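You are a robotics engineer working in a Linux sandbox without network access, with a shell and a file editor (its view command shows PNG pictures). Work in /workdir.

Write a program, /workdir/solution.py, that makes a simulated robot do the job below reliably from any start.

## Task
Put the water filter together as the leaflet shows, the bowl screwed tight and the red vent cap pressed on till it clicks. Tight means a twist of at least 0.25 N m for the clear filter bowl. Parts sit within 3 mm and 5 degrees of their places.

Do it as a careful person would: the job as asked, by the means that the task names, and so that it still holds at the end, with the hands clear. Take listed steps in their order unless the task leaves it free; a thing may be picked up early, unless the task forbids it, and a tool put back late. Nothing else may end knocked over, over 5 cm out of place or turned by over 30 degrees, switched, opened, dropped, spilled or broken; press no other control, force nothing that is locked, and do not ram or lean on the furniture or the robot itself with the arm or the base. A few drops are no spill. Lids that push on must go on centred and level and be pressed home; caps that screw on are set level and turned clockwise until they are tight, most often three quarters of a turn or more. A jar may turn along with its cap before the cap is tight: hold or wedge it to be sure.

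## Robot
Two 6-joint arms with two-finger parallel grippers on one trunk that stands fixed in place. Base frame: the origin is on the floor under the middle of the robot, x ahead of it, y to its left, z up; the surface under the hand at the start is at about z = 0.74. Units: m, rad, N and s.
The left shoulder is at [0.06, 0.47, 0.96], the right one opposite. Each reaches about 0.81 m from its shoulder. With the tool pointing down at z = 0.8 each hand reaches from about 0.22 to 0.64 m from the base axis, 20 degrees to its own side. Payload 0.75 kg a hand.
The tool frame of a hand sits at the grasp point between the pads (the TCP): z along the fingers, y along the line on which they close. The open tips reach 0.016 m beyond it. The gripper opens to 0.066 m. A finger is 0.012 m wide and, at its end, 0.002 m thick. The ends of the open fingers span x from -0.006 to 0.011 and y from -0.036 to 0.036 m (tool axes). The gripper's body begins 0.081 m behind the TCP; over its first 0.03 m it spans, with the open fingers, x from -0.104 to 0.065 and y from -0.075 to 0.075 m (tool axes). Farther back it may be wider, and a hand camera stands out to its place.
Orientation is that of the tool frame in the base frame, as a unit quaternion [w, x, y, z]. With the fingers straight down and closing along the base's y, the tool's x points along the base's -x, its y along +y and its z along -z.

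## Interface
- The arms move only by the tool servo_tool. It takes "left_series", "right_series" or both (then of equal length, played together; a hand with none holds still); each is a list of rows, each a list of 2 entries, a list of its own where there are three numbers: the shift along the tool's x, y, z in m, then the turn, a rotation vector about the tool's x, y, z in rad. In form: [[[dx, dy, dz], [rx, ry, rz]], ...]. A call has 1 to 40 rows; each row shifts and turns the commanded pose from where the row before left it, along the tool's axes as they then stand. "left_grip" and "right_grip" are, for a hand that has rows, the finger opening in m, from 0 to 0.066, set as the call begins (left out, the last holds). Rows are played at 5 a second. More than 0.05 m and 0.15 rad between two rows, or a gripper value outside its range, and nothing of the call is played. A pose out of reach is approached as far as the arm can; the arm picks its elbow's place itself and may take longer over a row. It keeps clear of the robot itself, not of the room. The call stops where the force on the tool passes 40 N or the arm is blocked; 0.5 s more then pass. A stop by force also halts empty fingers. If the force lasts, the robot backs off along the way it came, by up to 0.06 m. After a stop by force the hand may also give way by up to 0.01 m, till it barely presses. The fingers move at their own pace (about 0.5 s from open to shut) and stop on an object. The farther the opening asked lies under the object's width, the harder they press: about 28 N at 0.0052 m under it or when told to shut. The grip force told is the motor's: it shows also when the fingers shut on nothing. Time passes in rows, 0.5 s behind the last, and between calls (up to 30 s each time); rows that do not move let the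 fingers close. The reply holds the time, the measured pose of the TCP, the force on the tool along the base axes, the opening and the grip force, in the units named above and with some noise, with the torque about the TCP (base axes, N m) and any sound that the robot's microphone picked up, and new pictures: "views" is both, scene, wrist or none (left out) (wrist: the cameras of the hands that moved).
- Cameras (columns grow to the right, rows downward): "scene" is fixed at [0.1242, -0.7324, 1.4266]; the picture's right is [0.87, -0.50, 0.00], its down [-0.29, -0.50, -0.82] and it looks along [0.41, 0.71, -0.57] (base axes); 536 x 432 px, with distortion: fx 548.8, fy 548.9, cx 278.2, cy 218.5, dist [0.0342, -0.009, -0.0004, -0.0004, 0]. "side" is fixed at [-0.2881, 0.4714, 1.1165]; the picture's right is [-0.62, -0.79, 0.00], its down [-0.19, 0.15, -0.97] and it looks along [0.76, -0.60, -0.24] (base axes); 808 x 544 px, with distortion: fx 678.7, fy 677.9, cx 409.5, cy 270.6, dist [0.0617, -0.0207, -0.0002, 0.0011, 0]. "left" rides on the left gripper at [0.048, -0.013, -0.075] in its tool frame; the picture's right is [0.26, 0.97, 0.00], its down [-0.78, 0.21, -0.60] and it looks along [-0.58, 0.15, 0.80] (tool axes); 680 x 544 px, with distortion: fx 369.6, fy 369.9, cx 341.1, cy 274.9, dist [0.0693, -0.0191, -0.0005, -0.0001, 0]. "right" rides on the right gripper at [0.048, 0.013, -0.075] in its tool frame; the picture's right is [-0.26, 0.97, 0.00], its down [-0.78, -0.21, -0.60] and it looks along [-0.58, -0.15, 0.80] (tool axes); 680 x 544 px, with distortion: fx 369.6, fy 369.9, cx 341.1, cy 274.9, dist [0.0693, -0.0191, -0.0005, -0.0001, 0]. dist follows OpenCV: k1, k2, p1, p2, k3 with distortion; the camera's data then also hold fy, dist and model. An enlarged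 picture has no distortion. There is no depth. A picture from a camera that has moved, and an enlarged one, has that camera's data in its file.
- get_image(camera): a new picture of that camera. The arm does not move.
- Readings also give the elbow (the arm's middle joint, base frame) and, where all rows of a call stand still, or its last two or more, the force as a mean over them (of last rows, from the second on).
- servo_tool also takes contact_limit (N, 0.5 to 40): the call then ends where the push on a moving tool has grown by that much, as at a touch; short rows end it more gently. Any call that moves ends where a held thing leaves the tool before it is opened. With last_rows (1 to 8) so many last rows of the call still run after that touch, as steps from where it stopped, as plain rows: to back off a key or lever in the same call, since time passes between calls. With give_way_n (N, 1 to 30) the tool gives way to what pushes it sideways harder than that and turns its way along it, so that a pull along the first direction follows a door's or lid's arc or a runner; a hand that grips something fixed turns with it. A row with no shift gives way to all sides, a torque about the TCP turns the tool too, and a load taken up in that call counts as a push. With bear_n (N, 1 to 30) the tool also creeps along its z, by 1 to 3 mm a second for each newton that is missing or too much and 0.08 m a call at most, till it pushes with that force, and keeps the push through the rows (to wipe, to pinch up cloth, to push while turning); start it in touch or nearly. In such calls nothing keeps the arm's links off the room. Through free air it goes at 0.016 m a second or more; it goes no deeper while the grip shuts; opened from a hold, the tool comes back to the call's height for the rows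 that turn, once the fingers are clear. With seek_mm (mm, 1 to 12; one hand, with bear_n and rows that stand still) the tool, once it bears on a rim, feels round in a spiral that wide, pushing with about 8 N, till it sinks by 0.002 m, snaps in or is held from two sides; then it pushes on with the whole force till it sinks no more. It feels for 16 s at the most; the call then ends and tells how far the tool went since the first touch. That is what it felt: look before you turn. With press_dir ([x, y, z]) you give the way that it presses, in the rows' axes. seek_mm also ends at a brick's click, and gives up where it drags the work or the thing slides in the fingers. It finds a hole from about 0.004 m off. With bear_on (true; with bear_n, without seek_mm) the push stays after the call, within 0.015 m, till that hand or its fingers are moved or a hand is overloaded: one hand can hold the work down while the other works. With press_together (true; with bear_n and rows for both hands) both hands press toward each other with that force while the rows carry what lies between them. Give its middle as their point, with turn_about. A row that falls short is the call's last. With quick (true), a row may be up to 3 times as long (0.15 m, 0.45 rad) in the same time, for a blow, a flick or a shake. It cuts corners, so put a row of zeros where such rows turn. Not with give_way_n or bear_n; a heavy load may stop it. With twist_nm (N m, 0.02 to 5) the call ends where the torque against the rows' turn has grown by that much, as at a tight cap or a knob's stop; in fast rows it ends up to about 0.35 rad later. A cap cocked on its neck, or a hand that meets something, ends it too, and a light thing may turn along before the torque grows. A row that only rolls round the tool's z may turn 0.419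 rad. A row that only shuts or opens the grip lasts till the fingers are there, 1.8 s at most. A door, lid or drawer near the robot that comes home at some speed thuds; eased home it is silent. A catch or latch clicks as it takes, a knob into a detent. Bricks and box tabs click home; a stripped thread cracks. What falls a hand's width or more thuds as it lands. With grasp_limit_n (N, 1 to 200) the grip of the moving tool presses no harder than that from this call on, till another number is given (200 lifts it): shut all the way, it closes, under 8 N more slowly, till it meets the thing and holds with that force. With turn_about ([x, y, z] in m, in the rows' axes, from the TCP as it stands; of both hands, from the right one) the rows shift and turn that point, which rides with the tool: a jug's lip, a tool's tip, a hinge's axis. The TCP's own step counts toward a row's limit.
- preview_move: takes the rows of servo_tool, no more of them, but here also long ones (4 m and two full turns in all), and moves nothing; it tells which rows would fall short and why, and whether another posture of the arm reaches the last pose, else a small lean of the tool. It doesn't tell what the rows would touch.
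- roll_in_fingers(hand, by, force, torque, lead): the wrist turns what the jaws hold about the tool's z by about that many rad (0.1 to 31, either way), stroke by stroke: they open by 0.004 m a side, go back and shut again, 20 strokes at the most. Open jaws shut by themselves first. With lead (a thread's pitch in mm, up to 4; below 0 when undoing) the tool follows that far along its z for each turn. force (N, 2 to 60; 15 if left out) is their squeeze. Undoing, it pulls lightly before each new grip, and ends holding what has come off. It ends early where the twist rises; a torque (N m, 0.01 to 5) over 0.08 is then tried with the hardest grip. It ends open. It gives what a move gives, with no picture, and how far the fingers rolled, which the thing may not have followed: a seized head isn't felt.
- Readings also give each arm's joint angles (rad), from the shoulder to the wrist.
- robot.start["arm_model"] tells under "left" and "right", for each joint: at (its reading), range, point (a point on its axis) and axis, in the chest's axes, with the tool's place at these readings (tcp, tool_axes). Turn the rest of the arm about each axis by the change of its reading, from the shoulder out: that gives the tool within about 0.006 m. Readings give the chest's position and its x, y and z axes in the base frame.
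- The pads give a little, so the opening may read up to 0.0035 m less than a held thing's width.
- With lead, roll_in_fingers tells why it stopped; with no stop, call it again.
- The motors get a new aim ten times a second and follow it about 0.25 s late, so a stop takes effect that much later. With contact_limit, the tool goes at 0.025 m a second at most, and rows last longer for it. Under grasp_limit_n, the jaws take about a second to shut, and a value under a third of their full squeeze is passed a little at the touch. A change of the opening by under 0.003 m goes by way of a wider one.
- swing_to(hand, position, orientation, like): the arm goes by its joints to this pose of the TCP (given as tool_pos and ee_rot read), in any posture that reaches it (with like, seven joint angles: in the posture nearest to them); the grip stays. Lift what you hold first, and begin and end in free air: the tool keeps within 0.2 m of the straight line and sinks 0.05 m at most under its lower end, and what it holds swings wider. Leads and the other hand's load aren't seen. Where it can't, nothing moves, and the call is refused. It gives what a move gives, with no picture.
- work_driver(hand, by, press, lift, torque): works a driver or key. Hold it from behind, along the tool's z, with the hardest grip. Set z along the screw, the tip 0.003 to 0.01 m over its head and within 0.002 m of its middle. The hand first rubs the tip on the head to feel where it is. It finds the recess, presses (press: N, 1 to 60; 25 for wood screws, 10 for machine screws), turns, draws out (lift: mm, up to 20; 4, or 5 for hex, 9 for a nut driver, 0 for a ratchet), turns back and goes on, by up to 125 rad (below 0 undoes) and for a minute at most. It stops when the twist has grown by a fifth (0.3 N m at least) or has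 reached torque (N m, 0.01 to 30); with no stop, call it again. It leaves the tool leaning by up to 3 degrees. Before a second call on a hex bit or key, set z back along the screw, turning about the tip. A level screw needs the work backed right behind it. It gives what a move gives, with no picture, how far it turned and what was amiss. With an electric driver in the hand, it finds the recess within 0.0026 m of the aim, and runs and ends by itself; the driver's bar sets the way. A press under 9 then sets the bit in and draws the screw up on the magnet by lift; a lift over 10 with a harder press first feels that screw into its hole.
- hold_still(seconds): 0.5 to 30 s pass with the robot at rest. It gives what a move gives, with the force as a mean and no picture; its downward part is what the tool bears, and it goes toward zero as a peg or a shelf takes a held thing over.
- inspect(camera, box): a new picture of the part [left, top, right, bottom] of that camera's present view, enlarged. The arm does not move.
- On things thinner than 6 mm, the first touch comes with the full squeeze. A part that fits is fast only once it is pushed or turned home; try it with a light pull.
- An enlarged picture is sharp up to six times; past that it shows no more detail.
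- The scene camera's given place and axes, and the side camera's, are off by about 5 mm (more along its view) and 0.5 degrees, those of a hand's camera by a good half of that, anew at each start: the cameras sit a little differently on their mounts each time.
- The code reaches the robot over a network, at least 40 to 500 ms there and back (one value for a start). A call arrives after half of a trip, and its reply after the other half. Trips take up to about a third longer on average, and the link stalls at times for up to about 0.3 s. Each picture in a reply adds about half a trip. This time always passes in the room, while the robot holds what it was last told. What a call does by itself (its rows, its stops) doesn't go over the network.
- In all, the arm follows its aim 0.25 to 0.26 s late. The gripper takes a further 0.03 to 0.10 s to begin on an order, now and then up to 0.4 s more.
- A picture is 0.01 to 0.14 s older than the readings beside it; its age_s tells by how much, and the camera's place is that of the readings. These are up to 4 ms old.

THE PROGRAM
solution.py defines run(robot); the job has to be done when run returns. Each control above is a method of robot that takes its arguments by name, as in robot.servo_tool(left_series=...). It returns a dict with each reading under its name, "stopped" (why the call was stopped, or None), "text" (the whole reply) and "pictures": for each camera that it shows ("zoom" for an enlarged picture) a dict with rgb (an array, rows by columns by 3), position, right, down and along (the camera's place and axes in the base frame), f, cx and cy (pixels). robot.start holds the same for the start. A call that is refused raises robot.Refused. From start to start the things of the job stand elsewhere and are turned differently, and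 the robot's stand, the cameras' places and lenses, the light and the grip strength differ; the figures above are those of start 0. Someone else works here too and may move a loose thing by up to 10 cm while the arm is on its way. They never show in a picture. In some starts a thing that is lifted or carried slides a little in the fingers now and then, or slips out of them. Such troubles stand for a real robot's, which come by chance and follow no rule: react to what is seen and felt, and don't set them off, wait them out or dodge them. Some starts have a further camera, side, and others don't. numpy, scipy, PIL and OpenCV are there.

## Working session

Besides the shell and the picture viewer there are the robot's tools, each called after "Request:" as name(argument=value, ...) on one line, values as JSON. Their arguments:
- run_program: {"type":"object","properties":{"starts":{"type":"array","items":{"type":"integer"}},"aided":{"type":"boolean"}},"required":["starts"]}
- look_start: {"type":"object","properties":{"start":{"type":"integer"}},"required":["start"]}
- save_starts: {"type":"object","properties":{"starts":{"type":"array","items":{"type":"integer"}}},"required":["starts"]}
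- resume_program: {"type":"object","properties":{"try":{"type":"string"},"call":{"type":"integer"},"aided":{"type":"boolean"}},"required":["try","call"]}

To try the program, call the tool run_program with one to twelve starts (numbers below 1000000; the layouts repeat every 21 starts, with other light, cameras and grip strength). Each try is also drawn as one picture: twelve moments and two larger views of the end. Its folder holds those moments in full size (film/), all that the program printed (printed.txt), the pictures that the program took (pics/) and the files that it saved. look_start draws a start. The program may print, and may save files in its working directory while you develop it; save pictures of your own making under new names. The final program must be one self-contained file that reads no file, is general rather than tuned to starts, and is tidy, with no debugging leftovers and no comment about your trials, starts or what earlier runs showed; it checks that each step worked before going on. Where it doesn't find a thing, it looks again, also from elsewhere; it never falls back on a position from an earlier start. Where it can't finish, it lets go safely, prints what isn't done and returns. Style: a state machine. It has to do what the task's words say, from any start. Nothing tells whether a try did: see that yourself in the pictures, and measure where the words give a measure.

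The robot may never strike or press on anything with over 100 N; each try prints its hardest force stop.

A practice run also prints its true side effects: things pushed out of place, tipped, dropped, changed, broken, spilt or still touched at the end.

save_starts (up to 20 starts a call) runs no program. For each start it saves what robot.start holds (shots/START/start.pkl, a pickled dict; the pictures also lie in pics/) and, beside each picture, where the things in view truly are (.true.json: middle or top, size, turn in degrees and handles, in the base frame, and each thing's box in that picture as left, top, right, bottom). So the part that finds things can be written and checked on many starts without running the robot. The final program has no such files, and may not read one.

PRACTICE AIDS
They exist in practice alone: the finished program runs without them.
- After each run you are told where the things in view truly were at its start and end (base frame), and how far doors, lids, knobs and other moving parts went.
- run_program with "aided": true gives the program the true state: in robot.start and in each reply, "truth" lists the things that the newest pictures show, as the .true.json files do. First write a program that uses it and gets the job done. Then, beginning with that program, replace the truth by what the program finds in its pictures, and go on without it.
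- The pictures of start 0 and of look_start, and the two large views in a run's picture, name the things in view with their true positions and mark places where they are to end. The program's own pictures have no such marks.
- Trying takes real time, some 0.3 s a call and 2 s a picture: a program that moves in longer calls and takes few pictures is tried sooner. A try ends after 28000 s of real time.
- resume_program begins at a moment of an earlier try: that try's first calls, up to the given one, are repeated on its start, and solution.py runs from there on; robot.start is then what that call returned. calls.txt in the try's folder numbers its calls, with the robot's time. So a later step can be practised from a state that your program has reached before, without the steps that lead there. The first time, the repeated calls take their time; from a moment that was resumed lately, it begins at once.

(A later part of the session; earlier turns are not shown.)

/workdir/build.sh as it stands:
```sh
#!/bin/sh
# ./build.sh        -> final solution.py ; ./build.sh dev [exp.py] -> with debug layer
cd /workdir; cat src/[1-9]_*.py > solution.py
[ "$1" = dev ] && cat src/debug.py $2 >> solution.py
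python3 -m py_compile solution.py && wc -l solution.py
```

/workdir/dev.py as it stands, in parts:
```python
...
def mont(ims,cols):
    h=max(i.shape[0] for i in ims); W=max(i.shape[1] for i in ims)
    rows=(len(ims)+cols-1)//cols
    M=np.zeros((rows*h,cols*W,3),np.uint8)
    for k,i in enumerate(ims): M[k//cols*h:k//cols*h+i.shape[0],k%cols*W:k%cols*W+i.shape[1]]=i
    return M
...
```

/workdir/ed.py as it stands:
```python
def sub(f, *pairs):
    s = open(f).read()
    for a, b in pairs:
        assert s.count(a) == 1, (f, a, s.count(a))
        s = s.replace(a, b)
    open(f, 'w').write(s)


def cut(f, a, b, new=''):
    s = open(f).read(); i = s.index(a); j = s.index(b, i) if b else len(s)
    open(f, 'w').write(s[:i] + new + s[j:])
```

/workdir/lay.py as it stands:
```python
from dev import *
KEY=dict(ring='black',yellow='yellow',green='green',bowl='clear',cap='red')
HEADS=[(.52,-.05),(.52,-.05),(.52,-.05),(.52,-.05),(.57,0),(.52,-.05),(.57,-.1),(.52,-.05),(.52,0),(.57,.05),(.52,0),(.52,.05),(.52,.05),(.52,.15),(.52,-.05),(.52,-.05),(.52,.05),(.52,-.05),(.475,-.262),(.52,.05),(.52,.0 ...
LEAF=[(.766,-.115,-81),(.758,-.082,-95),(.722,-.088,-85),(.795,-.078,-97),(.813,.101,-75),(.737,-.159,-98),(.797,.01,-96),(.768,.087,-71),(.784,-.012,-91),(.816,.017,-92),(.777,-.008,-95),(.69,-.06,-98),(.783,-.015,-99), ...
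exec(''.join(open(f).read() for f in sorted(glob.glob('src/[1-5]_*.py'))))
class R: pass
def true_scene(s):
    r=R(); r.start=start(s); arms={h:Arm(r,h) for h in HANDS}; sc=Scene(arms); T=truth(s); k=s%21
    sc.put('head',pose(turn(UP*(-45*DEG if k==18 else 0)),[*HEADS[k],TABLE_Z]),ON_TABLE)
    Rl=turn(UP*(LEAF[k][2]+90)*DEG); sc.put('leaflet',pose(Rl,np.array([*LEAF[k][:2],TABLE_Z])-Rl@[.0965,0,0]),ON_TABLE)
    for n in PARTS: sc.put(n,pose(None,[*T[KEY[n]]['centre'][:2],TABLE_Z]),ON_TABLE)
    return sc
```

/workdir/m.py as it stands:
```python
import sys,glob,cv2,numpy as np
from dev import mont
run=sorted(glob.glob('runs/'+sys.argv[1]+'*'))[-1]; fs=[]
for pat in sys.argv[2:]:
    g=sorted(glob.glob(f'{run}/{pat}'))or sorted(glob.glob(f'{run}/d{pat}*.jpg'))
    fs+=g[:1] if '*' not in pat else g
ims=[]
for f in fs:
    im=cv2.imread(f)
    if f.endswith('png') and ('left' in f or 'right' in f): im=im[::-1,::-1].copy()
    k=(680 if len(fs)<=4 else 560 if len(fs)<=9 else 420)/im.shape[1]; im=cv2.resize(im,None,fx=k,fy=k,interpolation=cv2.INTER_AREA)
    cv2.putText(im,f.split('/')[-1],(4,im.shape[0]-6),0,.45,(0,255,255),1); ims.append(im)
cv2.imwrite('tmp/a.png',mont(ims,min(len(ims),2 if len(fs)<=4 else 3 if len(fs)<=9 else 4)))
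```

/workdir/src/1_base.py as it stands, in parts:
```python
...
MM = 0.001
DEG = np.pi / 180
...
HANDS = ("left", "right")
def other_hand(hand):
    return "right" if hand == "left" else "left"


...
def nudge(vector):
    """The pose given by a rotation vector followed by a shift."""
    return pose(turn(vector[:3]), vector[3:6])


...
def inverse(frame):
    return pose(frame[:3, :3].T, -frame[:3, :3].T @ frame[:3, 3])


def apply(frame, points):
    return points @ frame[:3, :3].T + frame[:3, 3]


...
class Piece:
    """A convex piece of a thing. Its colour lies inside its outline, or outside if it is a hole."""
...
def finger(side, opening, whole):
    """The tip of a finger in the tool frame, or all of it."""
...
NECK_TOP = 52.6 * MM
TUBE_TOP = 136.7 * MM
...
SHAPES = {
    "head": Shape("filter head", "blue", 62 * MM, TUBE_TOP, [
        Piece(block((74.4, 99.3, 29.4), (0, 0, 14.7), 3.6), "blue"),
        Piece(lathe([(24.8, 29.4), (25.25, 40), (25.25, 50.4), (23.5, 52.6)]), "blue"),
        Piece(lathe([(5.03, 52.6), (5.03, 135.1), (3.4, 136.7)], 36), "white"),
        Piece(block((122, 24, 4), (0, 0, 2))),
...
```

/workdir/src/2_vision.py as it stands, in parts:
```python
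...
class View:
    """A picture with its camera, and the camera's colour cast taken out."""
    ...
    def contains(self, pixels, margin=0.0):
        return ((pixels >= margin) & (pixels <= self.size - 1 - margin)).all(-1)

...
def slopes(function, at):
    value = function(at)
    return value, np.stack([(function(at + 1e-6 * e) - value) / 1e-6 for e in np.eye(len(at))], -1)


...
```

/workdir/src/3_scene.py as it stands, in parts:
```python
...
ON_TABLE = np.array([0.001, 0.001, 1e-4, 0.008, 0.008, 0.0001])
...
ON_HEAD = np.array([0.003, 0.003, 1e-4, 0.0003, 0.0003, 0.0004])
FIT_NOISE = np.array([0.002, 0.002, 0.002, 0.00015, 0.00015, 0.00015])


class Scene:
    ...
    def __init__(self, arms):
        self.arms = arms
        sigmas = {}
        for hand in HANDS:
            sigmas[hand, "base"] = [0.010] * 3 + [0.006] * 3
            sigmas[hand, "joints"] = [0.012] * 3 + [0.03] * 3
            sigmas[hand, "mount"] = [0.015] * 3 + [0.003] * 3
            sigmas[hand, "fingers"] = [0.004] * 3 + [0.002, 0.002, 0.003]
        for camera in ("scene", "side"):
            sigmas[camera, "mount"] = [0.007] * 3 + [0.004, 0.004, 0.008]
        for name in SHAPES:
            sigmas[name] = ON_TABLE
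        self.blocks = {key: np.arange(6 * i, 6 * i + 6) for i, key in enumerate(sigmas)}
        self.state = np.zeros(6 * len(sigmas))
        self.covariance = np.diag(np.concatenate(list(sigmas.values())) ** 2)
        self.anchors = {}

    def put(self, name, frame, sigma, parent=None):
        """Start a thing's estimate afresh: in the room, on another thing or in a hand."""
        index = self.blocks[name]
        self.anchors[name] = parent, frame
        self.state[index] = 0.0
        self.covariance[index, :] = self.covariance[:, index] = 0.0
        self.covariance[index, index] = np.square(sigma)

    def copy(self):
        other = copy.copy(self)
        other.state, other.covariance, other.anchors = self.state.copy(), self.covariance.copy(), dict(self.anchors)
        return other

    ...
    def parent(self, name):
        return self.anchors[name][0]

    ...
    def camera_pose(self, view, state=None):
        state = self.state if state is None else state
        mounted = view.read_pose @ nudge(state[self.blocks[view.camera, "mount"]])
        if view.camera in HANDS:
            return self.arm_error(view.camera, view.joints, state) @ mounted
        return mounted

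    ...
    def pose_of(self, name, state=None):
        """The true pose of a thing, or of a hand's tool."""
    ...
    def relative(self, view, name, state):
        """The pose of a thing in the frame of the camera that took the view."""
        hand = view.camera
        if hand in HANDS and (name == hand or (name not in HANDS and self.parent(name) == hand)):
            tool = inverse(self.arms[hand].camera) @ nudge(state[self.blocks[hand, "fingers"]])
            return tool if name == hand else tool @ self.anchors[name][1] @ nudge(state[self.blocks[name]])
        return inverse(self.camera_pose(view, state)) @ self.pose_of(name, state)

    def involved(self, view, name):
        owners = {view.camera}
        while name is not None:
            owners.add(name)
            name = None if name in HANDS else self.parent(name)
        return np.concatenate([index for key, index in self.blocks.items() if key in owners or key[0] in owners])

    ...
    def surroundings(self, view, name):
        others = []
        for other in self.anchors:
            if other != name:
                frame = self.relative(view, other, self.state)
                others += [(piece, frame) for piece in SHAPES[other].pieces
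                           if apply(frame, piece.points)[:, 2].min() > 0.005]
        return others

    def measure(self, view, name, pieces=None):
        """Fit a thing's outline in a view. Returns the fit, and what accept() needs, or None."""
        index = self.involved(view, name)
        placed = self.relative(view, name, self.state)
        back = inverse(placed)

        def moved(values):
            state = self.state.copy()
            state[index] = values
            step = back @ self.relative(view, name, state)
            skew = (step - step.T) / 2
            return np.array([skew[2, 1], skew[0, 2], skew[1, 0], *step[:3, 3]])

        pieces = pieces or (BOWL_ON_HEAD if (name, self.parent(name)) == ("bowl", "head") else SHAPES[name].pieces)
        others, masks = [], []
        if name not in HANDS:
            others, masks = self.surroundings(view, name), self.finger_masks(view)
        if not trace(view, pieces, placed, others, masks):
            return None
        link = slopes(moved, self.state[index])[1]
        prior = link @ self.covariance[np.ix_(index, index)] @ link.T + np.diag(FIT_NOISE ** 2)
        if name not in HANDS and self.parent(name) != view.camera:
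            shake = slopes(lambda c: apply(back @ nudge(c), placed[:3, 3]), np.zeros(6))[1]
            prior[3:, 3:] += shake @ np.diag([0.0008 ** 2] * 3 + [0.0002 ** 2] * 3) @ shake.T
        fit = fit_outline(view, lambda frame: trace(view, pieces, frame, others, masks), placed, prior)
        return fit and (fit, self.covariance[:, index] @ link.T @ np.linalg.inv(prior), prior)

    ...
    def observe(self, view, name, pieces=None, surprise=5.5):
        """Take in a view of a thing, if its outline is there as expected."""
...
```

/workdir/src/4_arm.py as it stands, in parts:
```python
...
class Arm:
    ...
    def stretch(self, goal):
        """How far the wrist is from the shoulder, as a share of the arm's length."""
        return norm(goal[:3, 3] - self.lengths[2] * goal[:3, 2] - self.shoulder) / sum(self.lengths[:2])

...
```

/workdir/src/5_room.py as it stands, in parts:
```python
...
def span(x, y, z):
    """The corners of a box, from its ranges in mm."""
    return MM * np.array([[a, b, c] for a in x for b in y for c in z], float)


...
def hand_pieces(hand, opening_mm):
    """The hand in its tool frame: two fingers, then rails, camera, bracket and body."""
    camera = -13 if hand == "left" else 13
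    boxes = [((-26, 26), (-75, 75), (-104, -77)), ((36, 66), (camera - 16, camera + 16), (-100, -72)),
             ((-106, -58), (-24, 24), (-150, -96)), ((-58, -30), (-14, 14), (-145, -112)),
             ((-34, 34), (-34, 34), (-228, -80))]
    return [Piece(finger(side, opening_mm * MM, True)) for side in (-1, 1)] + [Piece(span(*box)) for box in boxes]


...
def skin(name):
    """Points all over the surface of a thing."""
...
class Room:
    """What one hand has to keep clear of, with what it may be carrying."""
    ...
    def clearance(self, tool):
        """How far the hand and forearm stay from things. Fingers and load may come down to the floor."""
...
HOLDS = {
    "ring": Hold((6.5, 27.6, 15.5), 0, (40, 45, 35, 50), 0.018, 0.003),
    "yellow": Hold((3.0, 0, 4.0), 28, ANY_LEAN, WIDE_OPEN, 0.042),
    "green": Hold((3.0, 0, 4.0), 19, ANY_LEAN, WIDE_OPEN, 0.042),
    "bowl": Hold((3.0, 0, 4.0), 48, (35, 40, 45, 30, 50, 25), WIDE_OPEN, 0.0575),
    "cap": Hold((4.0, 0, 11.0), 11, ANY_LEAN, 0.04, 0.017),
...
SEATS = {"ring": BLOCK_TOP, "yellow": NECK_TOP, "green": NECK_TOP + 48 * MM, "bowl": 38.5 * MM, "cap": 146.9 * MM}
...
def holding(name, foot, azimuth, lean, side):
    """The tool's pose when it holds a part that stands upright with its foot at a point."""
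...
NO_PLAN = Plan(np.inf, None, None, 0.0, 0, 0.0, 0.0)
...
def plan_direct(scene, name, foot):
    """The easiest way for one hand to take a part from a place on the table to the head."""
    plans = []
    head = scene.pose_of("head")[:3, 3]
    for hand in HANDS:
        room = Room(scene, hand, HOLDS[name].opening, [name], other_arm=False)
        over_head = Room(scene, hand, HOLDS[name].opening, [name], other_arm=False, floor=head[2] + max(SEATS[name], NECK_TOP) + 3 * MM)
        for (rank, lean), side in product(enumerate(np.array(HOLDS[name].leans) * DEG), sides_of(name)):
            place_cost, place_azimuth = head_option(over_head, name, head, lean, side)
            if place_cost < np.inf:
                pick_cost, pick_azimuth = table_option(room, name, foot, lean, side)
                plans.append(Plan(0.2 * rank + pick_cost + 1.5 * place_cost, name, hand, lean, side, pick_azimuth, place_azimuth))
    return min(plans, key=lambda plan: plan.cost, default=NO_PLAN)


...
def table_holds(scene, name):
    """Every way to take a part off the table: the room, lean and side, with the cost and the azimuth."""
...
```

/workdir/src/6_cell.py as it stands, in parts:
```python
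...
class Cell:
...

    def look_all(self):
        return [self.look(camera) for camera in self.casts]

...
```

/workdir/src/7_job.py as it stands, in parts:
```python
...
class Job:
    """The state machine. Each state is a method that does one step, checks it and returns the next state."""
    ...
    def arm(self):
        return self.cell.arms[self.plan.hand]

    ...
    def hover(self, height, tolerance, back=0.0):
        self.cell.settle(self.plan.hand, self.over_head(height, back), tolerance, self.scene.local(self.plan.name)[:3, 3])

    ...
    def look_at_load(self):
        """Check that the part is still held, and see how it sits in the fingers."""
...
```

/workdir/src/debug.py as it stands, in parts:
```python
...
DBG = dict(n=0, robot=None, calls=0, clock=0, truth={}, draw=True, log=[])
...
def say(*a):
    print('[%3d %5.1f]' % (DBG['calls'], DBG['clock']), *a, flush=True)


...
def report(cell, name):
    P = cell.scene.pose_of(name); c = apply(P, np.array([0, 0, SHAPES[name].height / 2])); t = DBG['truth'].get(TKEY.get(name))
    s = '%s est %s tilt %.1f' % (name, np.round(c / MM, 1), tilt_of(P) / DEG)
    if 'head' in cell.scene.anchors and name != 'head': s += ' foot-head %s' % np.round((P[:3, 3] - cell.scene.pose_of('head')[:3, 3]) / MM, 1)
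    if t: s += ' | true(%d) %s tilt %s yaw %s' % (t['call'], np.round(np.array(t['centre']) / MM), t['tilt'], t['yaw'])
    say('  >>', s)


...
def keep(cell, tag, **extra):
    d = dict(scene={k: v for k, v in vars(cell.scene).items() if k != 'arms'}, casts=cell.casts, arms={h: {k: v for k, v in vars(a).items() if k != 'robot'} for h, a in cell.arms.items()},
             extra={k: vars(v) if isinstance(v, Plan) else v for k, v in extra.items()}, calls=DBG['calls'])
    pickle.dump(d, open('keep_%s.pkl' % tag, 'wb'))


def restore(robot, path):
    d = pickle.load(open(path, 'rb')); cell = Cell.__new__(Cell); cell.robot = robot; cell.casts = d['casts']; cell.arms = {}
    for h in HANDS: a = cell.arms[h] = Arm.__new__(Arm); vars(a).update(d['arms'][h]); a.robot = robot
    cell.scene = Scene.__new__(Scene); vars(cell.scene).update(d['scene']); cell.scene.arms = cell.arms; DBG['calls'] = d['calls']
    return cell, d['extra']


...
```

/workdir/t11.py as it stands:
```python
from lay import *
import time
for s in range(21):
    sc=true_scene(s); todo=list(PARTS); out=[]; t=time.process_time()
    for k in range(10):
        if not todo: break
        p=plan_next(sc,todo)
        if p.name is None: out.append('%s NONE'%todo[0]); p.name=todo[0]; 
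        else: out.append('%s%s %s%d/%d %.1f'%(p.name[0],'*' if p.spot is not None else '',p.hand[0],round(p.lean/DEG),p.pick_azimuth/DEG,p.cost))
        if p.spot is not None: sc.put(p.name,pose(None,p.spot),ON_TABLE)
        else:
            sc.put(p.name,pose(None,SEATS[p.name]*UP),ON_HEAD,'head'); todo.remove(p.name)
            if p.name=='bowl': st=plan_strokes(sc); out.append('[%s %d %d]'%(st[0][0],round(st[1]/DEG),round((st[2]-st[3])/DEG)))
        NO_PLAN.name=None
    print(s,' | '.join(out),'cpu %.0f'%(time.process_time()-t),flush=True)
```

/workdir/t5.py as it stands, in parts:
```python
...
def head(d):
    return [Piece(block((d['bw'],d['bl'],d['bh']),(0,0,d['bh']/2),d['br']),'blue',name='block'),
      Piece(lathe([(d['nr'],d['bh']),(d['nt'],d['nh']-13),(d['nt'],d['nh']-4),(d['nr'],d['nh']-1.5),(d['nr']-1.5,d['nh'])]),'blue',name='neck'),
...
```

```bash
cd /workdir; cat > tmp/p.py <<'E'
from ed import *
sub('src/3_scene.py',
('FIT_NOISE = np.array([0.002, 0.002, 0.002, 0.00015, 0.00015, 0.00015])\n',
 'FIT_NOISE = np.array([0.002, 0.002, 0.002, 0.00015, 0.00015, 0.00015])\nCAMERA_SHAKE = np.array([0.0008, 0.0008, 0.0008, 0.0002, 0.0002, 0.0002])\n'),
('''        for name in SHAPES:
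            sigmas[name] = ON_TABLE
''','''        for name in SHAPES:
            sigmas[name] = ON_TABLE
        sigmas["shake"] = CAMERA_SHAKE
'''),
('''        self.anchors = {}

    def put(self, name, frame, sigma, parent=None):
        """Start a thing's estimate afresh: in the room, on another thing or in a hand."""
        index = self.blocks[name]
        self.anchors[name] = parent, frame
        self.state[index] = 0.0
''','''        self.anchors = {}
        self.shaken_view = None

    def put(self, name, frame, sigma, parent=None):
        """Start a thing's estimate afresh: in the room, on another thing or in a hand."""
        self.anchors[name] = parent, frame
        self.reset(name, sigma)

    def reset(self, key, sigma):
        index = self.blocks[key]
        self.state[index] = 0.0
'''),
('''        mounted = view.read_pose @ nudge(state[self.blocks[view.camera, "mount"]])
''','''        mounted = view.read_pose @ nudge(state[self.blocks[view.camera, "mount"]]) @ nudge(state[self.blocks["shake"]])
'''),
('owners = {view.camera}','owners = {view.camera, "shake"}'),
('''        others = []
        for other in self.anchors:
            if other != name:
                frame = self.relative(view, other, self.state)
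                others += [(piece, frame) for piece in SHAPES[other].pieces
                           if apply(frame, piece.points)[:, 2].min() > 0.005]
        return others
''','''        bodies = {other: SHAPES[other].pieces for other in self.anchors if other != name}
        bodies.update({hand: hand_pieces(hand, round(self.arms[hand].opening / MM)) for hand in HANDS if hand != view.camera})
        others = []
        for other, pieces in bodies.items():
            frame = self.relative(view, other, self.state)
            others += [(piece, frame) for piece in pieces if apply(frame, piece.points)[:, 2].min() > 0.005]
        return others
'''),
('''        index = self.involved(view, name)
        placed''','''        if view is not self.shaken_view:
            self.reset("shake", CAMERA_SHAKE)
            self.shaken_view = view
        index = self.involved(view, name)
        placed'''),
('''        if name not in HANDS and self.parent(name) != view.camera:
            shake = slopes(lambda c: apply(back @ nudge(c), placed[:3, 3]), np.zeros(6))[1]
            prior[3:, 3:] += shake @ np.diag([0.0008 ** 2] * 3 + [0.0002 ** 2] * 3) @ shake.T
''','''        if name not in HANDS and self.parent(name) in HANDS:
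            depth = SIZE_DOUBT.get(name, 0.01) * back[:3, 3]
            prior[3:, 3:] += np.outer(depth, depth)
'''),
('CAMERA_SHAKE = np','SIZE_DOUBT = {"ring": 0.04, "cap": 0.02}\nCAMERA_SHAKE = np'),
)
sub('src/5_room.py',('return [Piece(finger(side, opening_mm * MM, True)) for side in (-1, 1)] + [Piece(span(*box)) for box in boxes]',
 'return [Piece(finger(side, opening_mm * MM, True), "black") for side in (-1, 1)] + [Piece(span(*box)) for box in boxes]'))
sub('src/6_cell.py',
('''    def look_all(self):''','''    def close_up(self, camera, points):
        """An enlarged view of some points in the room, if they are in the camera's picture."""
        view = copy.copy(next(view for view in self.first_views if view.camera == camera))
        if camera in HANDS:
            view.joints, view.read_pose = self.arms[camera].joints, self.arms[camera].tool @ self.arms[camera].camera
        pixels = view.pixels(apply(inverse(self.scene.camera_pose(view)), points))
        if not view.contains(pixels).all():
            return None
        half = view.size / 2 * np.clip((np.ptp(pixels, axis=0) / view.size).max() + 0.04, 1 / 6, 1)
        middle = np.clip((pixels.min(0) + pixels.max(0)) / 2, half, view.size - half)
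        box = [int(edge) for edge in np.concatenate([middle - half, middle + half])]
        closer = View(camera, self.robot.inspect(camera=camera, box=box)["pictures"]["zoom"], view.joints, view.cast)
        closer.white = view.white
        return closer

    def look_all(self):'''))
sub('src/debug.py',("if k != 'arms'}, casts=cell.casts,","if k not in ('arms', 'shaken_view')}, casts=cell.casts, first=[{k: v for k, v in vars(w).items() if k not in ('rgb', 'maps')} for w in cell.first_views],"),
("cell.scene.arms = cell.arms; DBG['calls'] = d['calls']","""cell.scene.arms = cell.arms; DBG['calls'] = d['calls']; cell.scene.shaken_view = None
    cell.first_views = [View.__new__(View) for w in d['first']]
    for v, w in zip(cell.first_views, d['first']): vars(v).update(w)"""))
E
python3 tmp/p.py
cat > e9.py <<'E'


def fit_ring(self):
    hand = self.plan.hand
    for h in (TUBE_TOP + .01, NECK_TOP + .012, NECK_TOP + .005):
        self.hover(h, 1.5 * MM)
        self.look_at_load()
        pts = np.vstack([apply(self.scene.pose_of(n), skin(n)) for n in ('ring', 'head')])
        for cam in (other_hand(hand), 'scene', 'side'):
            v = self.cell.close_up(cam, pts)
            if v is None: say('no view', cam); continue
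            self.scene.observe(v, 'head'); self.scene.observe(v, 'ring'); report(self.cell, 'ring')
    say(self.scene.pose_of('head')[:3, 3])
Job.fit_ring = fit_ring
E
./build.sh dev e9.py
```

```text
1950 solution.py
```

Request:
run_program(starts=[1], aided=true)

```text
start 1: the program ran to its end; ended at 98 s after 37 calls; force stops 0; side effects: filter seal is still touched; picture: runs/022_start1/film.png
truly, at the start (base frame, m): black seal ring middle [0.425, -0.067, 0.744], turned 76.0 degrees; yellow softener cartridge middle [0.362, -0.223, 0.764], turned 169.0 degrees; green carbon cartridge middle [0.48, 0.314, 0.756], turned 60.0 degrees; clear filter bowl middle [0.584, -0.244, 0.799], turned -175.0 degrees; red vent cap middle [0.516, 0.242, 0.748], turned 163.0 degrees
truly, at the end (base frame, m): black seal ring middle [0.519, -0.049, 0.802], turned 43.0 degrees; yellow softener cartridge middle [0.362, -0.223, 0.764], turned 169.0 degrees; green carbon cartridge middle [0.48, 0.314, 0.756], turned 60.0 degrees; clear filter bowl middle [0.584, -0.244, 0.799], turned -175.0 degrees; red vent cap middle [0.516, 0.242, 0.748], turned 163.0 degrees; leaflet middle [0.76, -0.049, 0.873], turned -94.0 degrees
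ight ok sup 0.55 n 91 sur 0.7 d(mm) [ 0.  -0.2  0.1] rot 0.0
[ 26  79.7]      obs ring right ok sup 0.75 n 114 sur 1.2 d(mm) [-1.7 -1.2  0.5] rot 0.1
[ 26  79.7]   >> ring est [516.9 -50.9 808.4] tilt 0.4 foot-head [ 0.3 -0.4 64.4] | true(26) [520. -50. 809.] tilt 1 yaw 43.0
[ 27  79.7]   >> ring est [516.9 -50.9 808.4] tilt 0.4 foot-head [ 0.3 -0.4 64.4] | true(27) [520. -50. 809.] tilt 1 yaw 43.0
[ 28  79.7]      obs head scene* ok sup 0.90 n 75 sur 0.7 d(mm) [-0.3 -1.3 -0.7] rot 0.0
[ 28  79.7]   >> ring est [517.4 -51.4 808.4] tilt 0.4 foot-head [ 0.3 -0.4 64.4] | true(28) [520. -50. 809.] tilt 1 yaw 43.0
[ 29  79.7]      obs head side* ok sup 0.69 n 205 sur 0.7 d(mm) [ 0.4  0.1 -0.2] rot 0.0
[ 29  79.7]      obs ring side* ok sup 0.87 n 118 sur 1.8 d(mm) [-0.4 -2.8  2.2] rot 0.2
[ 29  79.7]   >> ring est [517.2 -51.3 808.7] tilt 0.4 foot-head [ 0.1 -0.2 64.7] | true(29) [520. -50. 809.] tilt 1 yaw 43.0
[ 30  85.5]    mv right to [502. -28. 818.] err [0.7 1.4 1.8] deg [ 0.3  0.1 -0. ] b [0.1 0.3 0.5] F [ 3  4 -3] M [ 0.   -0.04  0.08] op 2.9/31
[ 31  88.2]    mv right to [502. -29. 817.] err [-1.3  0.1 -1.4] deg [-0.1  0.3  0.2] b [-0.2 -0.6 -0.6] F [-1 -2 -2] M [-0.12 -0.1  -0.1 ] op 2.9/31
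[ 32  91.6]    mv right to [503. -29. 818.] err [ 0.9 -0.7 -0.7] deg [ 0.1  0.3 -0.3] b [ 0.5 -0.4  0.4] F [-1 -2 -1] M [ 0.02  0.04 -0.03] op 2.9/30
[ 33  94.5]    mv right to [502. -28. 819.] err [-0.7  0.3 -0.5] deg [ 0.2  0.2 -0.1] b [-0.1  0.2  0.6] F [ 2  4 -3] M [-0.14 -0.03 -0.3 ] op 2.9/31
[ 34  95.6]      obs head right NO sup 0.50 n 79 sur 1.0 d(mm) [-0.  -0.2  0.2] rot 0.1
[ 34  95.6]      obs ring right ok sup 0.64 n 96 sur 1.3 d(mm) [-0.6 -0.7  0. ] rot 0.1
[ 34  95.6]   >> ring est [516.4 -50.9 801.7] tilt 0.4 foot-head [-0.7  0.2 57.7] | true(34) [519. -49. 802.] tilt 0 yaw 43.0
[ 35  95.6]   >> ring est [516.4 -50.9 801.7] tilt 0.4 foot-head [-0.7  0.2 57.7] | true(35) [519. -49. 802.] tilt 0 yaw 43.0
[ 36  95.6]      obs head scene* ok sup 0.87 n 74 sur 0.5 d(mm) [-0.4 -0.4 -0.2] rot 0.0
[ 36  95.6]   >> ring est [516.6 -51.1 801.7] tilt 0.4 foot-head [-0.7  0.2 57.7] | true(36) [519. -49. 802.] tilt 0 yaw 43.0
[ 37  95.6]      obs head side* ok sup 0.68 n 197 sur 0.5 d(mm) [ 0.3 -0.1 -0.1] rot 0.0
[ 37  95.6]      obs ring side* ok sup 0.75 n 101 sur 0.9 d(mm) [-0.2 -4.7  3.1] rot 0.1
[ 37  95.6]   >> ring est [516.4 -51.1 801.8] tilt 0.3 foot-head [-0.8  0.3 57.8] | true(37) [519. -49. 802.] tilt 0 yaw 43.0
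[ 37  95.6] [ 0.5172 -0.0514  0.74  ]
```

```bash
cd /workdir; grep -E "obs|>>" runs/022_start1/printed.txt | tail -42 | cut -c1-170; ls runs/022_start1/pics | tail -12; python3 m.py 022_start1 'pics/*zoom*.png'
```

```text
[ 10  48.2]      obs ring right ok sup 0.79 n 142 sur 1.0 d(mm) [-0.1  0.1  0. ] rot 0.2
[ 11  51.5]   >> ring est [423.2 -68.4 744. ] tilt 0.0 foot-head [-95.6 -17.    0. ] | true(11) [425. -67. 744.] tilt 0 yaw 76.0
[ 14  56.4]      obs head right NO sup 0.32 n 24 sur 0.3 d(mm) [-0.1 -0.   0. ] rot 0.0
[ 14  56.4]      obs ring right ok sup 0.78 n 122 sur 2.6 d(mm) [-2.2 -3.9  3. ] rot 4.4
[ 14  56.4]   >> ring est [423.1 -69.4 775.2] tilt 4.5 foot-head [-95.5 -18.2  31.2] | true(14) [424. -69. 776.] tilt 5 yaw 71.0
[ 16  61.7]      obs head right ok sup 0.86 n 137 sur 0.8 d(mm) [-0.1 -0.2 -0.3] rot 0.1
[ 16  61.7]      obs ring right ok sup 0.90 n 141 sur 0.9 d(mm) [-3.5 -1.7  1.3] rot 0.1
[ 16  61.7]   >> ring est [452.5 -73.5 895.8] tilt 0.2 foot-head [-66.2 -22.  151.8] | true(16) [454. -72. 897.] tilt 1 yaw 43.0
[ 18  66.0]      obs head right ok sup 0.84 n 119 sur 1.5 d(mm) [0.5 0.  0.4] rot 0.1
[ 18  66.0]      obs ring right ok sup 0.87 n 136 sur 0.7 d(mm) [-2.8 -1.4  1. ] rot 0.0
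[ 18  66.0]   >> ring est [490.6 -61.4 894.5] tilt 0.2 foot-head [-28.   -9.8 150.5] | true(18) [493. -60. 895.] tilt 1 yaw 43.0
[ 20  70.4]      obs head right ok sup 0.84 n 77 sur 0.6 d(mm) [-0.1  0.1  0. ] rot 0.1
[ 20  70.4]      obs ring right ok sup 0.90 n 141 sur 0.8 d(mm) [-2.6 -1.2  0.9] rot 0.2
[ 20  70.4]   >> ring est [518.  -51.7 891.3] tilt 0.3 foot-head [ -0.7  -0.1 147.4] | true(20) [520. -50. 892.] tilt 0 yaw 43.0
[ 21  71.9]      obs head right ok sup 0.84 n 77 sur 0.8 d(mm) [-0.1 -0.1  0. ] rot 0.1
[ 21  71.9]      obs ring right ok sup 0.90 n 141 sur 0.6 d(mm) [-2.4 -1.1  0.9] rot 0.1
[ 21  71.9]   >> ring est [517.9 -50.2 892.1] tilt 0.4 foot-head [ -0.8   1.5 148.1] | true(21) [520. -49. 892.] tilt 1 yaw 43.0
[ 22  71.9]   >> ring est [517.9 -50.2 892.1] tilt 0.4 foot-head [ -0.8   1.5 148.1] | true(22) [520. -49. 893.] tilt 1 yaw 43.0
[ 23  71.9]      obs head scene* ok sup 0.84 n 57 sur 0.9 d(mm) [-1.4 -0.1  0.1] rot 0.1
[ 23  71.9]      obs ring scene* ok sup 1.00 n 49 sur 2.1 d(mm) [-16.5  15.3  13.5] rot 0.0
[ 23  71.9]   >> ring est [516.1 -49.5 892.3] tilt 0.5 foot-head [ -0.5   1.4 148.3] | true(23) [520. -49. 893.] tilt 1 yaw 43.0
[ 24  71.9]      obs head side* ok sup 0.81 n 231 sur 0.9 d(mm) [ 0.4 -0.1 -0.2] rot 0.1
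[ 24  71.9]      obs ring side* ok sup 0.97 n 144 sur 2.3 d(mm) [ 1.1 -2.7  1.3] rot 0.3
[ 24  71.9]   >> ring est [517.1 -49.3 892. ] tilt 0.4 foot-head [  0.4   1.2 148. ] | true(24) [520. -49. 893.] tilt 1 yaw 43.0
[ 26  79.7]      obs head right ok sup 0.55 n 91 sur 0.7 d(mm) [ 0.  -0.2  0.1] rot 0.0
[ 26  79.7]      obs ring right ok sup 0.75 n 114 sur 1.2 d(mm) [-1.7 -1.2  0.5] rot 0.1
[ 26  79.7]   >> ring est [516.9 -50.9 808.4] tilt 0.4 foot-head [ 0.3 -0.4 64.4] | true(26) [520. -50. 809.] tilt 1 yaw 43.0
[ 27  79.7]   >> ring est [516.9 -50.9 808.4] tilt 0.4 foot-head [ 0.3 -0.4 64.4] | true(27) [520. -50. 809.] tilt 1 yaw 43.0
[ 28  79.7]      obs head scene* ok sup 0.90 n 75 sur 0.7 d(mm) [-0.3 -1.3 -0.7] rot 0.0
[ 28  79.7]   >> ring est [517.4 -51.4 808.4] tilt 0.4 foot-head [ 0.3 -0.4 64.4] | true(28) [520. -50. 809.] tilt 1 yaw 43.0
[ 29  79.7]      obs head side* ok sup 0.69 n 205 sur 0.7 d(mm) [ 0.4  0.1 -0.2] rot 0.0
[ 29  79.7]      obs ring side* ok sup 0.87 n 118 sur 1.8 d(mm) [-0.4 -2.8  2.2] rot 0.2
[ 29  79.7]   >> ring est [517.2 -51.3 808.7] tilt 0.4 foot-head [ 0.1 -0.2 64.7] | true(29) [520. -50. 809.] tilt 1 yaw 43.0
[ 34  95.6]      obs head right NO sup 0.50 n 79 sur 1.0 d(mm) [-0.  -0.2  0.2] rot 0.1
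[ 34  95.6]      obs ring right ok sup 0.64 n 96 sur 1.3 d(mm) [-0.6 -0.7  0. ] rot 0.1
[ 34  95.6]   >> ring est [516.4 -50.9 801.7] tilt 0.4 foot-head [-0.7  0.2 57.7] | true(34) [519. -49. 802.] tilt 0 yaw 43.0
[ 35  95.6]   >> ring est [516.4 -50.9 801.7] tilt 0.4 foot-head [-0.7  0.2 57.7] | true(35) [519. -49. 802.] tilt 0 yaw 43.0
[ 36  95.6]      obs head scene* ok sup 0.87 n 74 sur 0.5 d(mm) [-0.4 -0.4 -0.2] rot 0.0
[ 36  95.6]   >> ring est [516.6 -51.1 801.7] tilt 0.4 foot-head [-0.7  0.2 57.7] | true(36) [519. -49. 802.] tilt 0 yaw 43.0
[ 37  95.6]      obs head side* ok sup 0.68 n 197 sur 0.5 d(mm) [ 0.3 -0.1 -0.1] rot 0.0
[ 37  95.6]      obs ring side* ok sup 0.75 n 101 sur 0.9 d(mm) [-0.2 -4.7  3.1] rot 0.1
[ 37  95.6]   >> ring est [516.4 -51.1 801.8] tilt 0.3 foot-head [-0.8  0.3 57.8] | true(37) [519. -49. 802.] tilt 0 yaw 43.0
037_zoom.json
037_zoom.png
038_zoom.json
038_zoom.png
045_right.json
045_right.png
046_zoom.json
046_zoom.png
047_zoom.json
047_zoom.png
049_zoom.json
049_zoom.png
```

View /workdir/tmp/a.png

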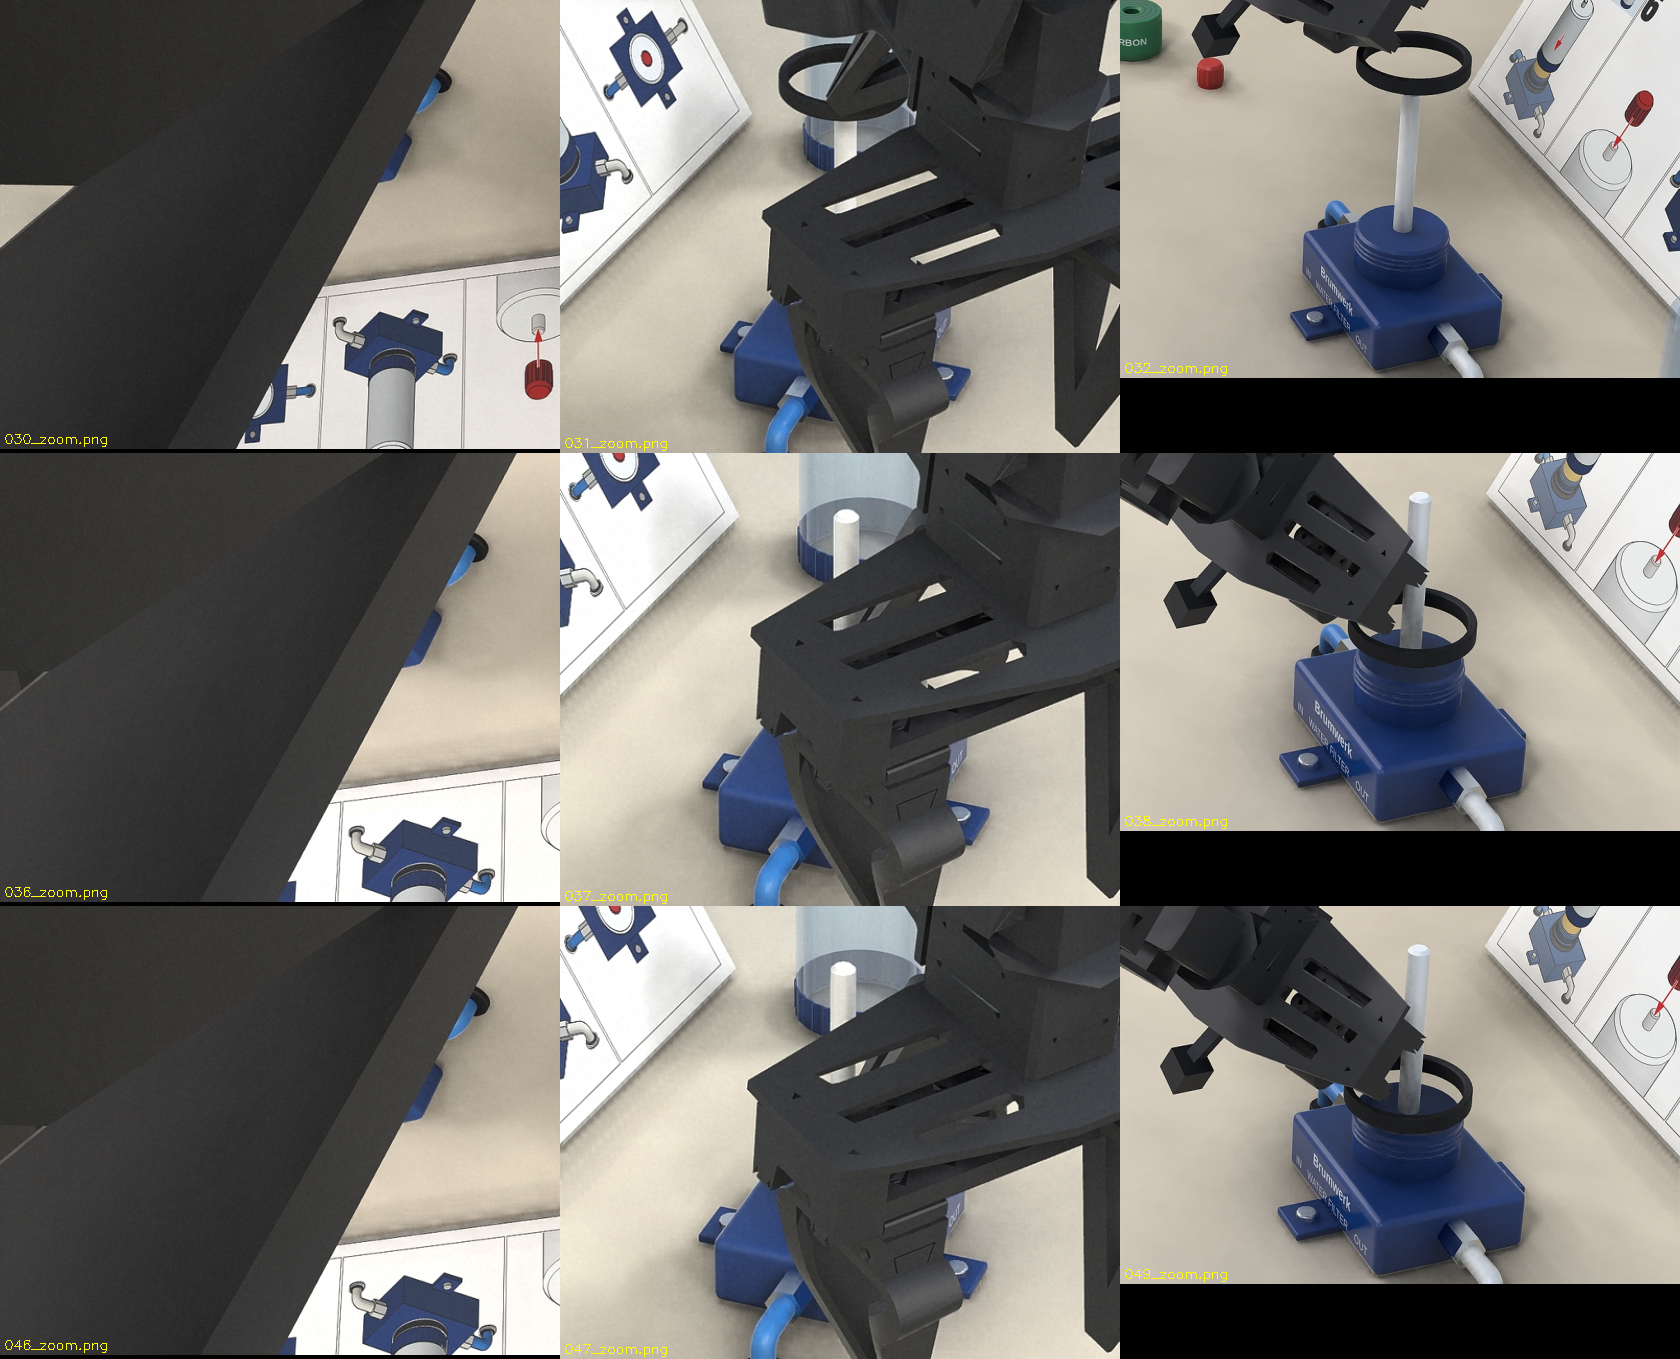

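```bash
cd /workdir; python3 -c "
import json
for f in ('046_zoom','047_zoom','049_zoom','007_left','000_scene','000_side'):
    try: print(f,json.load(open('runs/022_start1/pics/%s.json'%f)))
    except Exception as e: print(e)
"; ls runs/022_start1/pics | head -20; cat runs/022_start1/calls.txt | head -12 | cut -c1-200
```

```text
046_zoom {'position': [0.2748, 0.355, 1.067], 'right': [0.3436, 0.938, -0.0441], 'down': [0.6585, -0.2072, 0.7235], 'along': [0.6695, -0.2777, -0.6889], 'f': 1354.2, 'cx': 1159.7, 'cy': 111.8, 'age_s': 0.041}
047_zoom {'position': [0.1062, 1.0434, 1.5271], 'right': [-0.9354, -0.3536, 0.0], 'down': [-0.1791, 0.474, -0.8621], 'along': [0.3048, -0.8064, -0.5067], 'f': 3247.8, 'cx': 227.7, 'cy': 140.0, 'age_s': 0.048}
049_zoom {'position': [0.1638, -0.7188, 1.2622], 'right': [0.9431, -0.3325, 0.0], 'down': [-0.1405, -0.3986, -0.9063], 'along': [0.3013, 0.8547, -0.4227], 'f': 2727.9, 'cx': 46.7, 'cy': -44.9, 'age_s': 0.047}
[Errno 2] No such file or directory: 'runs/022_start1/pics/007_left.json'
000_scene {'position': [0.1062, 1.0434, 1.5271], 'right': [-0.9354, -0.3536, 0.0], 'down': [-0.1791, 0.474, -0.8621], 'along': [0.3048, -0.8064, -0.5067], 'f': 591.4, 'cx': 278.2, 'cy': 218.5, 'fy': 591.5, 'dist': [0.0342, -0.009, -0.0004, -0.0004, 0], 'model': 'radial', 'age_s': 0.042}
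000_side {'position': [0.1638, -0.7188, 1.2622], 'right': [0.9431, -0.3325, 0.0], 'down': [-0.1405, -0.3986, -0.9063], 'along': [0.3013, 0.8547, -0.4227], 'f': 630.0, 'cx': 409.5, 'cy': 270.6, 'fy': 629.2, 'dist': [0.0617, -0.0207, -0.0002, 0.0011, 0], 'model': 'radial', 'age_s': 0.034}
000_left.json
000_left.png
000_right.json
000_right.png
000_scene.json
000_scene.png
000_side.json
000_side.png
006_left.json
006_left.png
007_right.json
007_right.png
011_right.json
011_right.png
013_right.json
013_right.png
019_right.json
019_right.png
022_right.json
022_right.png
1 1.3 s swing_to
2 4.7 s servo_tool
3 5.8 s swing_to
4 9.2 s servo_tool
5 10.3 s servo_tool
6 11.7 s servo_tool
7 42.6 s servo_tool
8 43.7 s servo_tool
9 47.1 s servo_tool
10 48.2 s servo_tool
11 51.5 s servo_tool
12 53.1 s servo_tool
```

```bash
cd /workdir
cat > tmp/p.py <<'E'
from ed import *
sub('src/5_room.py',
('(40, 45, 35, 50), 0.018','(45, 50, 40), 0.018'),
('''        over_head = Room(scene, hand, HOLDS[name].opening, [name], other_arm=False, floor=head[2] + max(SEATS[name], NECK_TOP) + 3 * MM)
''','''        floor = head[2] + (TUBE_TOP if name == "ring" else max(SEATS[name], NECK_TOP)) + 3 * MM
        over_head = Room(scene, hand, HOLDS[name].opening, [name], other_arm=False, floor=floor)
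'''),
('''    return min(plans, key=lambda plan: plan.cost, default=NO_PLAN)''','''    return min([NO_PLAN] + plans, key=lambda plan: plan.cost)'''))
E
python3 tmp/p.py; sed -i 's/for s in range(21):/import sys\nfor s in map(int,sys.argv[1:]):/' t11.py; (OMP_NUM_THREADS=1 python3 t11.py 13 14 15 16 0 1 2 3 4 5 > tmp/o1 2>&1 & OMP_NUM_THREADS=1 python3 t11.py 17 18 19 20 6 7 8 9 10 11 12 > tmp/o2 2>&1; wait); cat tmp/o1 tmp/o2
```

```text
13 r l45/-32 0.8 | y l30/-48 0.0 | g l30/-39 0.4 | b* r20/29 1.1 | b l35/-53 1.1 | [l 35 80] | cap NONE cpu 13
14 r l45/-37 0.8 | y r40/53 0.8 | g l45/-39 1.1 | b r35/8 1.4 | [r 35 80] | c l45/-24 0.8 cpu 4
15 r r45/83 1.8 | y r30/-2 0.7 | g r30/21 0.4 | b r35/11 1.3 | [r 35 80] | c l50/-29 1.0 cpu 10
16 r l45/-19 1.0 | y r50/44 2.3 | g l30/-59 0.4 | b l35/-69 1.3 | [l 35 80] | c l30/-51 0.4 cpu 12
0 r l45/-66 0.7 | y r30/82 0.4 | g l45/-36 0.8 | b r35/43 1.4 | [r 35 80] | c r30/65 0.0 cpu 3
1 r l45/-40 0.6 | y r30/9 0.7 | g l45/-20 0.8 | b r35/38 1.1 | [r 35 80] | c l50/-26 1.0 cpu 2
2 r l45/-94 1.5 | y r45/29 2.1 | g l45/-23 1.3 | b r35/34 1.1 | [r 35 80] | c r30/60 0.0 cpu 9
3 r r45/25 0.6 | y r30/44 0.6 | g l45/-69 1.4 | b r35/40 1.1 | [r 35 80] | c l45/-62 1.4 cpu 8
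4 r r45/18 0.7 | y r45/35 1.3 | g l45/-34 0.8 | b r45/9 1.7 | [r 45 60] | c l45/-19 0.8 cpu 2
5 r l45/-34 0.7 | y r30/4 0.5 | g l45/-51 1.3 | b r35/-3 1.4 | [r 35 80] | c l45/-29 0.8 cpu 3
17 r r45/20 0.7 | y r30/61 0.4 | g l45/0 1.3 | b r35/-11 1.3 | [r 35 80] | c r35/45 0.7 cpu 7
18 r r45/33 1.1 | y r25/17 0.9 | g r30/44 0.1 | b r35/-5 2.1 | [r 25 80] | c r30/108 2.6 cpu 20
19 r r45/77 0.7 | y r45/46 0.8 | g l30/-30 0.0 | b r45/10 1.9 | [l 35 80] | c l30/-17 0.0 cpu 4
20 r l45/-31 0.6 | y r45/59 1.4 | g l30/-80 0.5 | b l40/-68 1.0 | [l 35 80] | c l30/-43 0.4 cpu 3
6 r r45/66 0.9 | y r30/10 0.4 | g r30/-43 1.5 | b r35/39 1.3 | [r 35 80] | c* l20/-26 0.0 | c r30/53 0.0 cpu 8
7 r l50/-35 4.8 | y r30/78 1.0 | g l45/-33 1.4 | b r35/51 0.9 | [r 35 80] | c r40/36 0.9 cpu 10
8 r l45/-36 0.5 | y r35/24 0.6 | g l30/-58 0.4 | b r35/64 1.4 | [l 40 80] | c l35/-47 0.5 cpu 9
9 r l45/-26 0.5 | y l40/-55 1.3 | g l35/-60 0.6 | b r50/9 4.6 | [l 40 80] | c l35/0 0.5 cpu 3
10 r r40/47 0.8 | y* l25/-29 2.3 | y r50/50 2.3 | g l45/-39 0.8 | b l35/-32 1.2 | [r 40 80] | c l35/-58 0.7 cpu 19
11 r l45/-37 0.6 | y l35/-28 1.1 | g r45/66 1.4 | b l35/-42 1.1 | [l 35 80] | c l30/-47 0.4 cpu 8
12 r l45/-54 0.6 | y r45/39 0.8 | g l30/-27 0.0 | b r45/10 1.9 | [l 35 80] | c l30/-53 0.0 cpu 6
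```

```bash
cd /workdir; cat > t15.py <<'E'
from lay import *
sc=true_scene(13)
print(sc.pose_of('leaflet'))
print([(h[0].arm.hand,round(h[1]/DEG),round(h[3],1),h[4] and round(h[4]/DEG)) for h in table_holds(sc,'cap')])
foot=sc.pose_of('cap')[:3,3]
for hand in HANDS:
  room=Room(sc,hand,.04,['cap'],other_arm=False)
  for lean in (10,20,30,40,50,60,65):
    print(hand,lean,end=': ')
    for az in (range(-120,31,15) if hand=='left' else range(-10,100,15)):
        t=holding('cap',foot,az*DEG,lean*DEG,1)
        print('%d:%.2f/%.0f'%(az,room.arm.stretch(t),room.clearance(t)/MM),end=' ')
    print()
E
OMP_NUM_THREADS=1 python3 t15.py; python3 - <<'E'
import cv2,numpy as np
from dev import mont
cv2.imwrite('/workdir/tmp/a.png',mont([cv2.imread('/workdir/shots/13/pics/'+f) for f in sorted(__import__('os').listdir('/workdir/shots/13/pics')) if f.endswith('png')],2))
E
```

```text
[[1.     0.     0.     0.6685]
 [0.     1.     0.     0.094 ]
 [0.     0.     1.     0.74  ]
 [0.     0.     0.     1.    ]]
[('left', 50, inf, None), ('left', 45, inf, None), ('left', 40, inf, None), ('left', 35, inf, None), ('left', 30, inf, None), ('left', 25, inf, None), ('left', 20, inf, None), ('right', 50, inf, None), ('right', 45, inf, None), ('right', 40, inf, None), ('right', 35, inf, None), ('right', 30, inf, None), ('right', 25, inf, None), ('right', 20, inf, None)]
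left 10: -120:1.10/19 -105:1.09/18 -90:1.07/14 -75:1.06/16 -60:1.06/15 -45:1.05/17 -30:1.05/21 -15:1.05/21 0:1.06/26 15:1.07/24 30:1.08/14 
left 20: -120:1.10/9 -105:1.07/16 -90:1.04/14 -75:1.02/11 -60:1.00/11 -45:0.99/3 -30:0.99/6 -15:1.00/12 0:1.01/15 15:1.03/11 30:1.06/14 
left 30: -120:1.11/8 -105:1.06/10 -90:1.02/14 -75:0.98/-1 -60:0.96/0 -45:0.94/-7 -30:0.94/-3 -15:0.95/-6 0:0.97/10 15:1.00/-0 30:1.04/10 
left 40: -120:1.11/-1 -105:1.06/5 -90:1.00/9 -75:0.95/-3 -60:0.91/-0 -45:0.89/-11 -30:0.89/-32 -15:0.90/-11 0:0.93/0 15:0.98/-3 30:1.03/3 
left 50: -120:1.12/-5 -105:1.05/-3 -90:0.99/6 -75:0.93/-3 -60:0.88/-9 -45:0.86/-11 -30:0.85/-34 -15:0.87/-11 0:0.91/-9 15:0.96/-3 30:1.02/-4 
left 60: -120:1.13/-12 -105:1.06/-6 -90:0.98/-1 -75:0.91/-11 -60:0.86/-13 -45:0.83/-16 -30:0.82/-32 -15:0.84/-16 0:0.89/-13 15:0.95/-12 30:1.02/-10 
left 65: -120:1.14/-18 -105:1.06/-10 -90:0.98/-10 -75:0.91/-13 -60:0.86/-13 -45:0.82/-22 -30:0.81/-33 -15:0.84/-23 0:0.88/-13 15:0.95/-13 30:1.02/-10 
right 10: -10:1.28/15 5:1.27/24 20:1.26/20 35:1.25/17 50:1.25/16 65:1.26/19 80:1.26/22 95:1.27/23 
right 20: -10:1.25/4 5:1.22/12 20:1.21/6 35:1.20/14 50:1.19/11 65:1.20/19 80:1.22/24 95:1.24/20 
right 30: -10:1.22/-2 5:1.19/7 20:1.16/3 35:1.14/8 50:1.14/9 65:1.15/18 80:1.17/24 95:1.21/15 
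right 40: -10:1.20/-13 5:1.15/-3 20:1.12/3 35:1.10/3 50:1.09/8 65:1.11/17 80:1.14/18 95:1.18/8 
right 50: -10:1.18/-12 5:1.13/-13 20:1.08/-2 35:1.06/-4 50:1.05/7 65:1.07/17 80:1.11/17 95:1.16/6 
right 60: -10:1.18/-16 5:1.11/-13 20:1.06/-9 35:1.03/-6 50:1.02/-1 65:1.04/-1 80:1.09/-1 95:1.15/-11 
right 65: -10:1.18/-22 5:1.11/-13 20:1.05/-11 35:1.02/-10 50:1.01/-10 65:1.04/-10 80:1.08/-10 95:1.15/-26 
```

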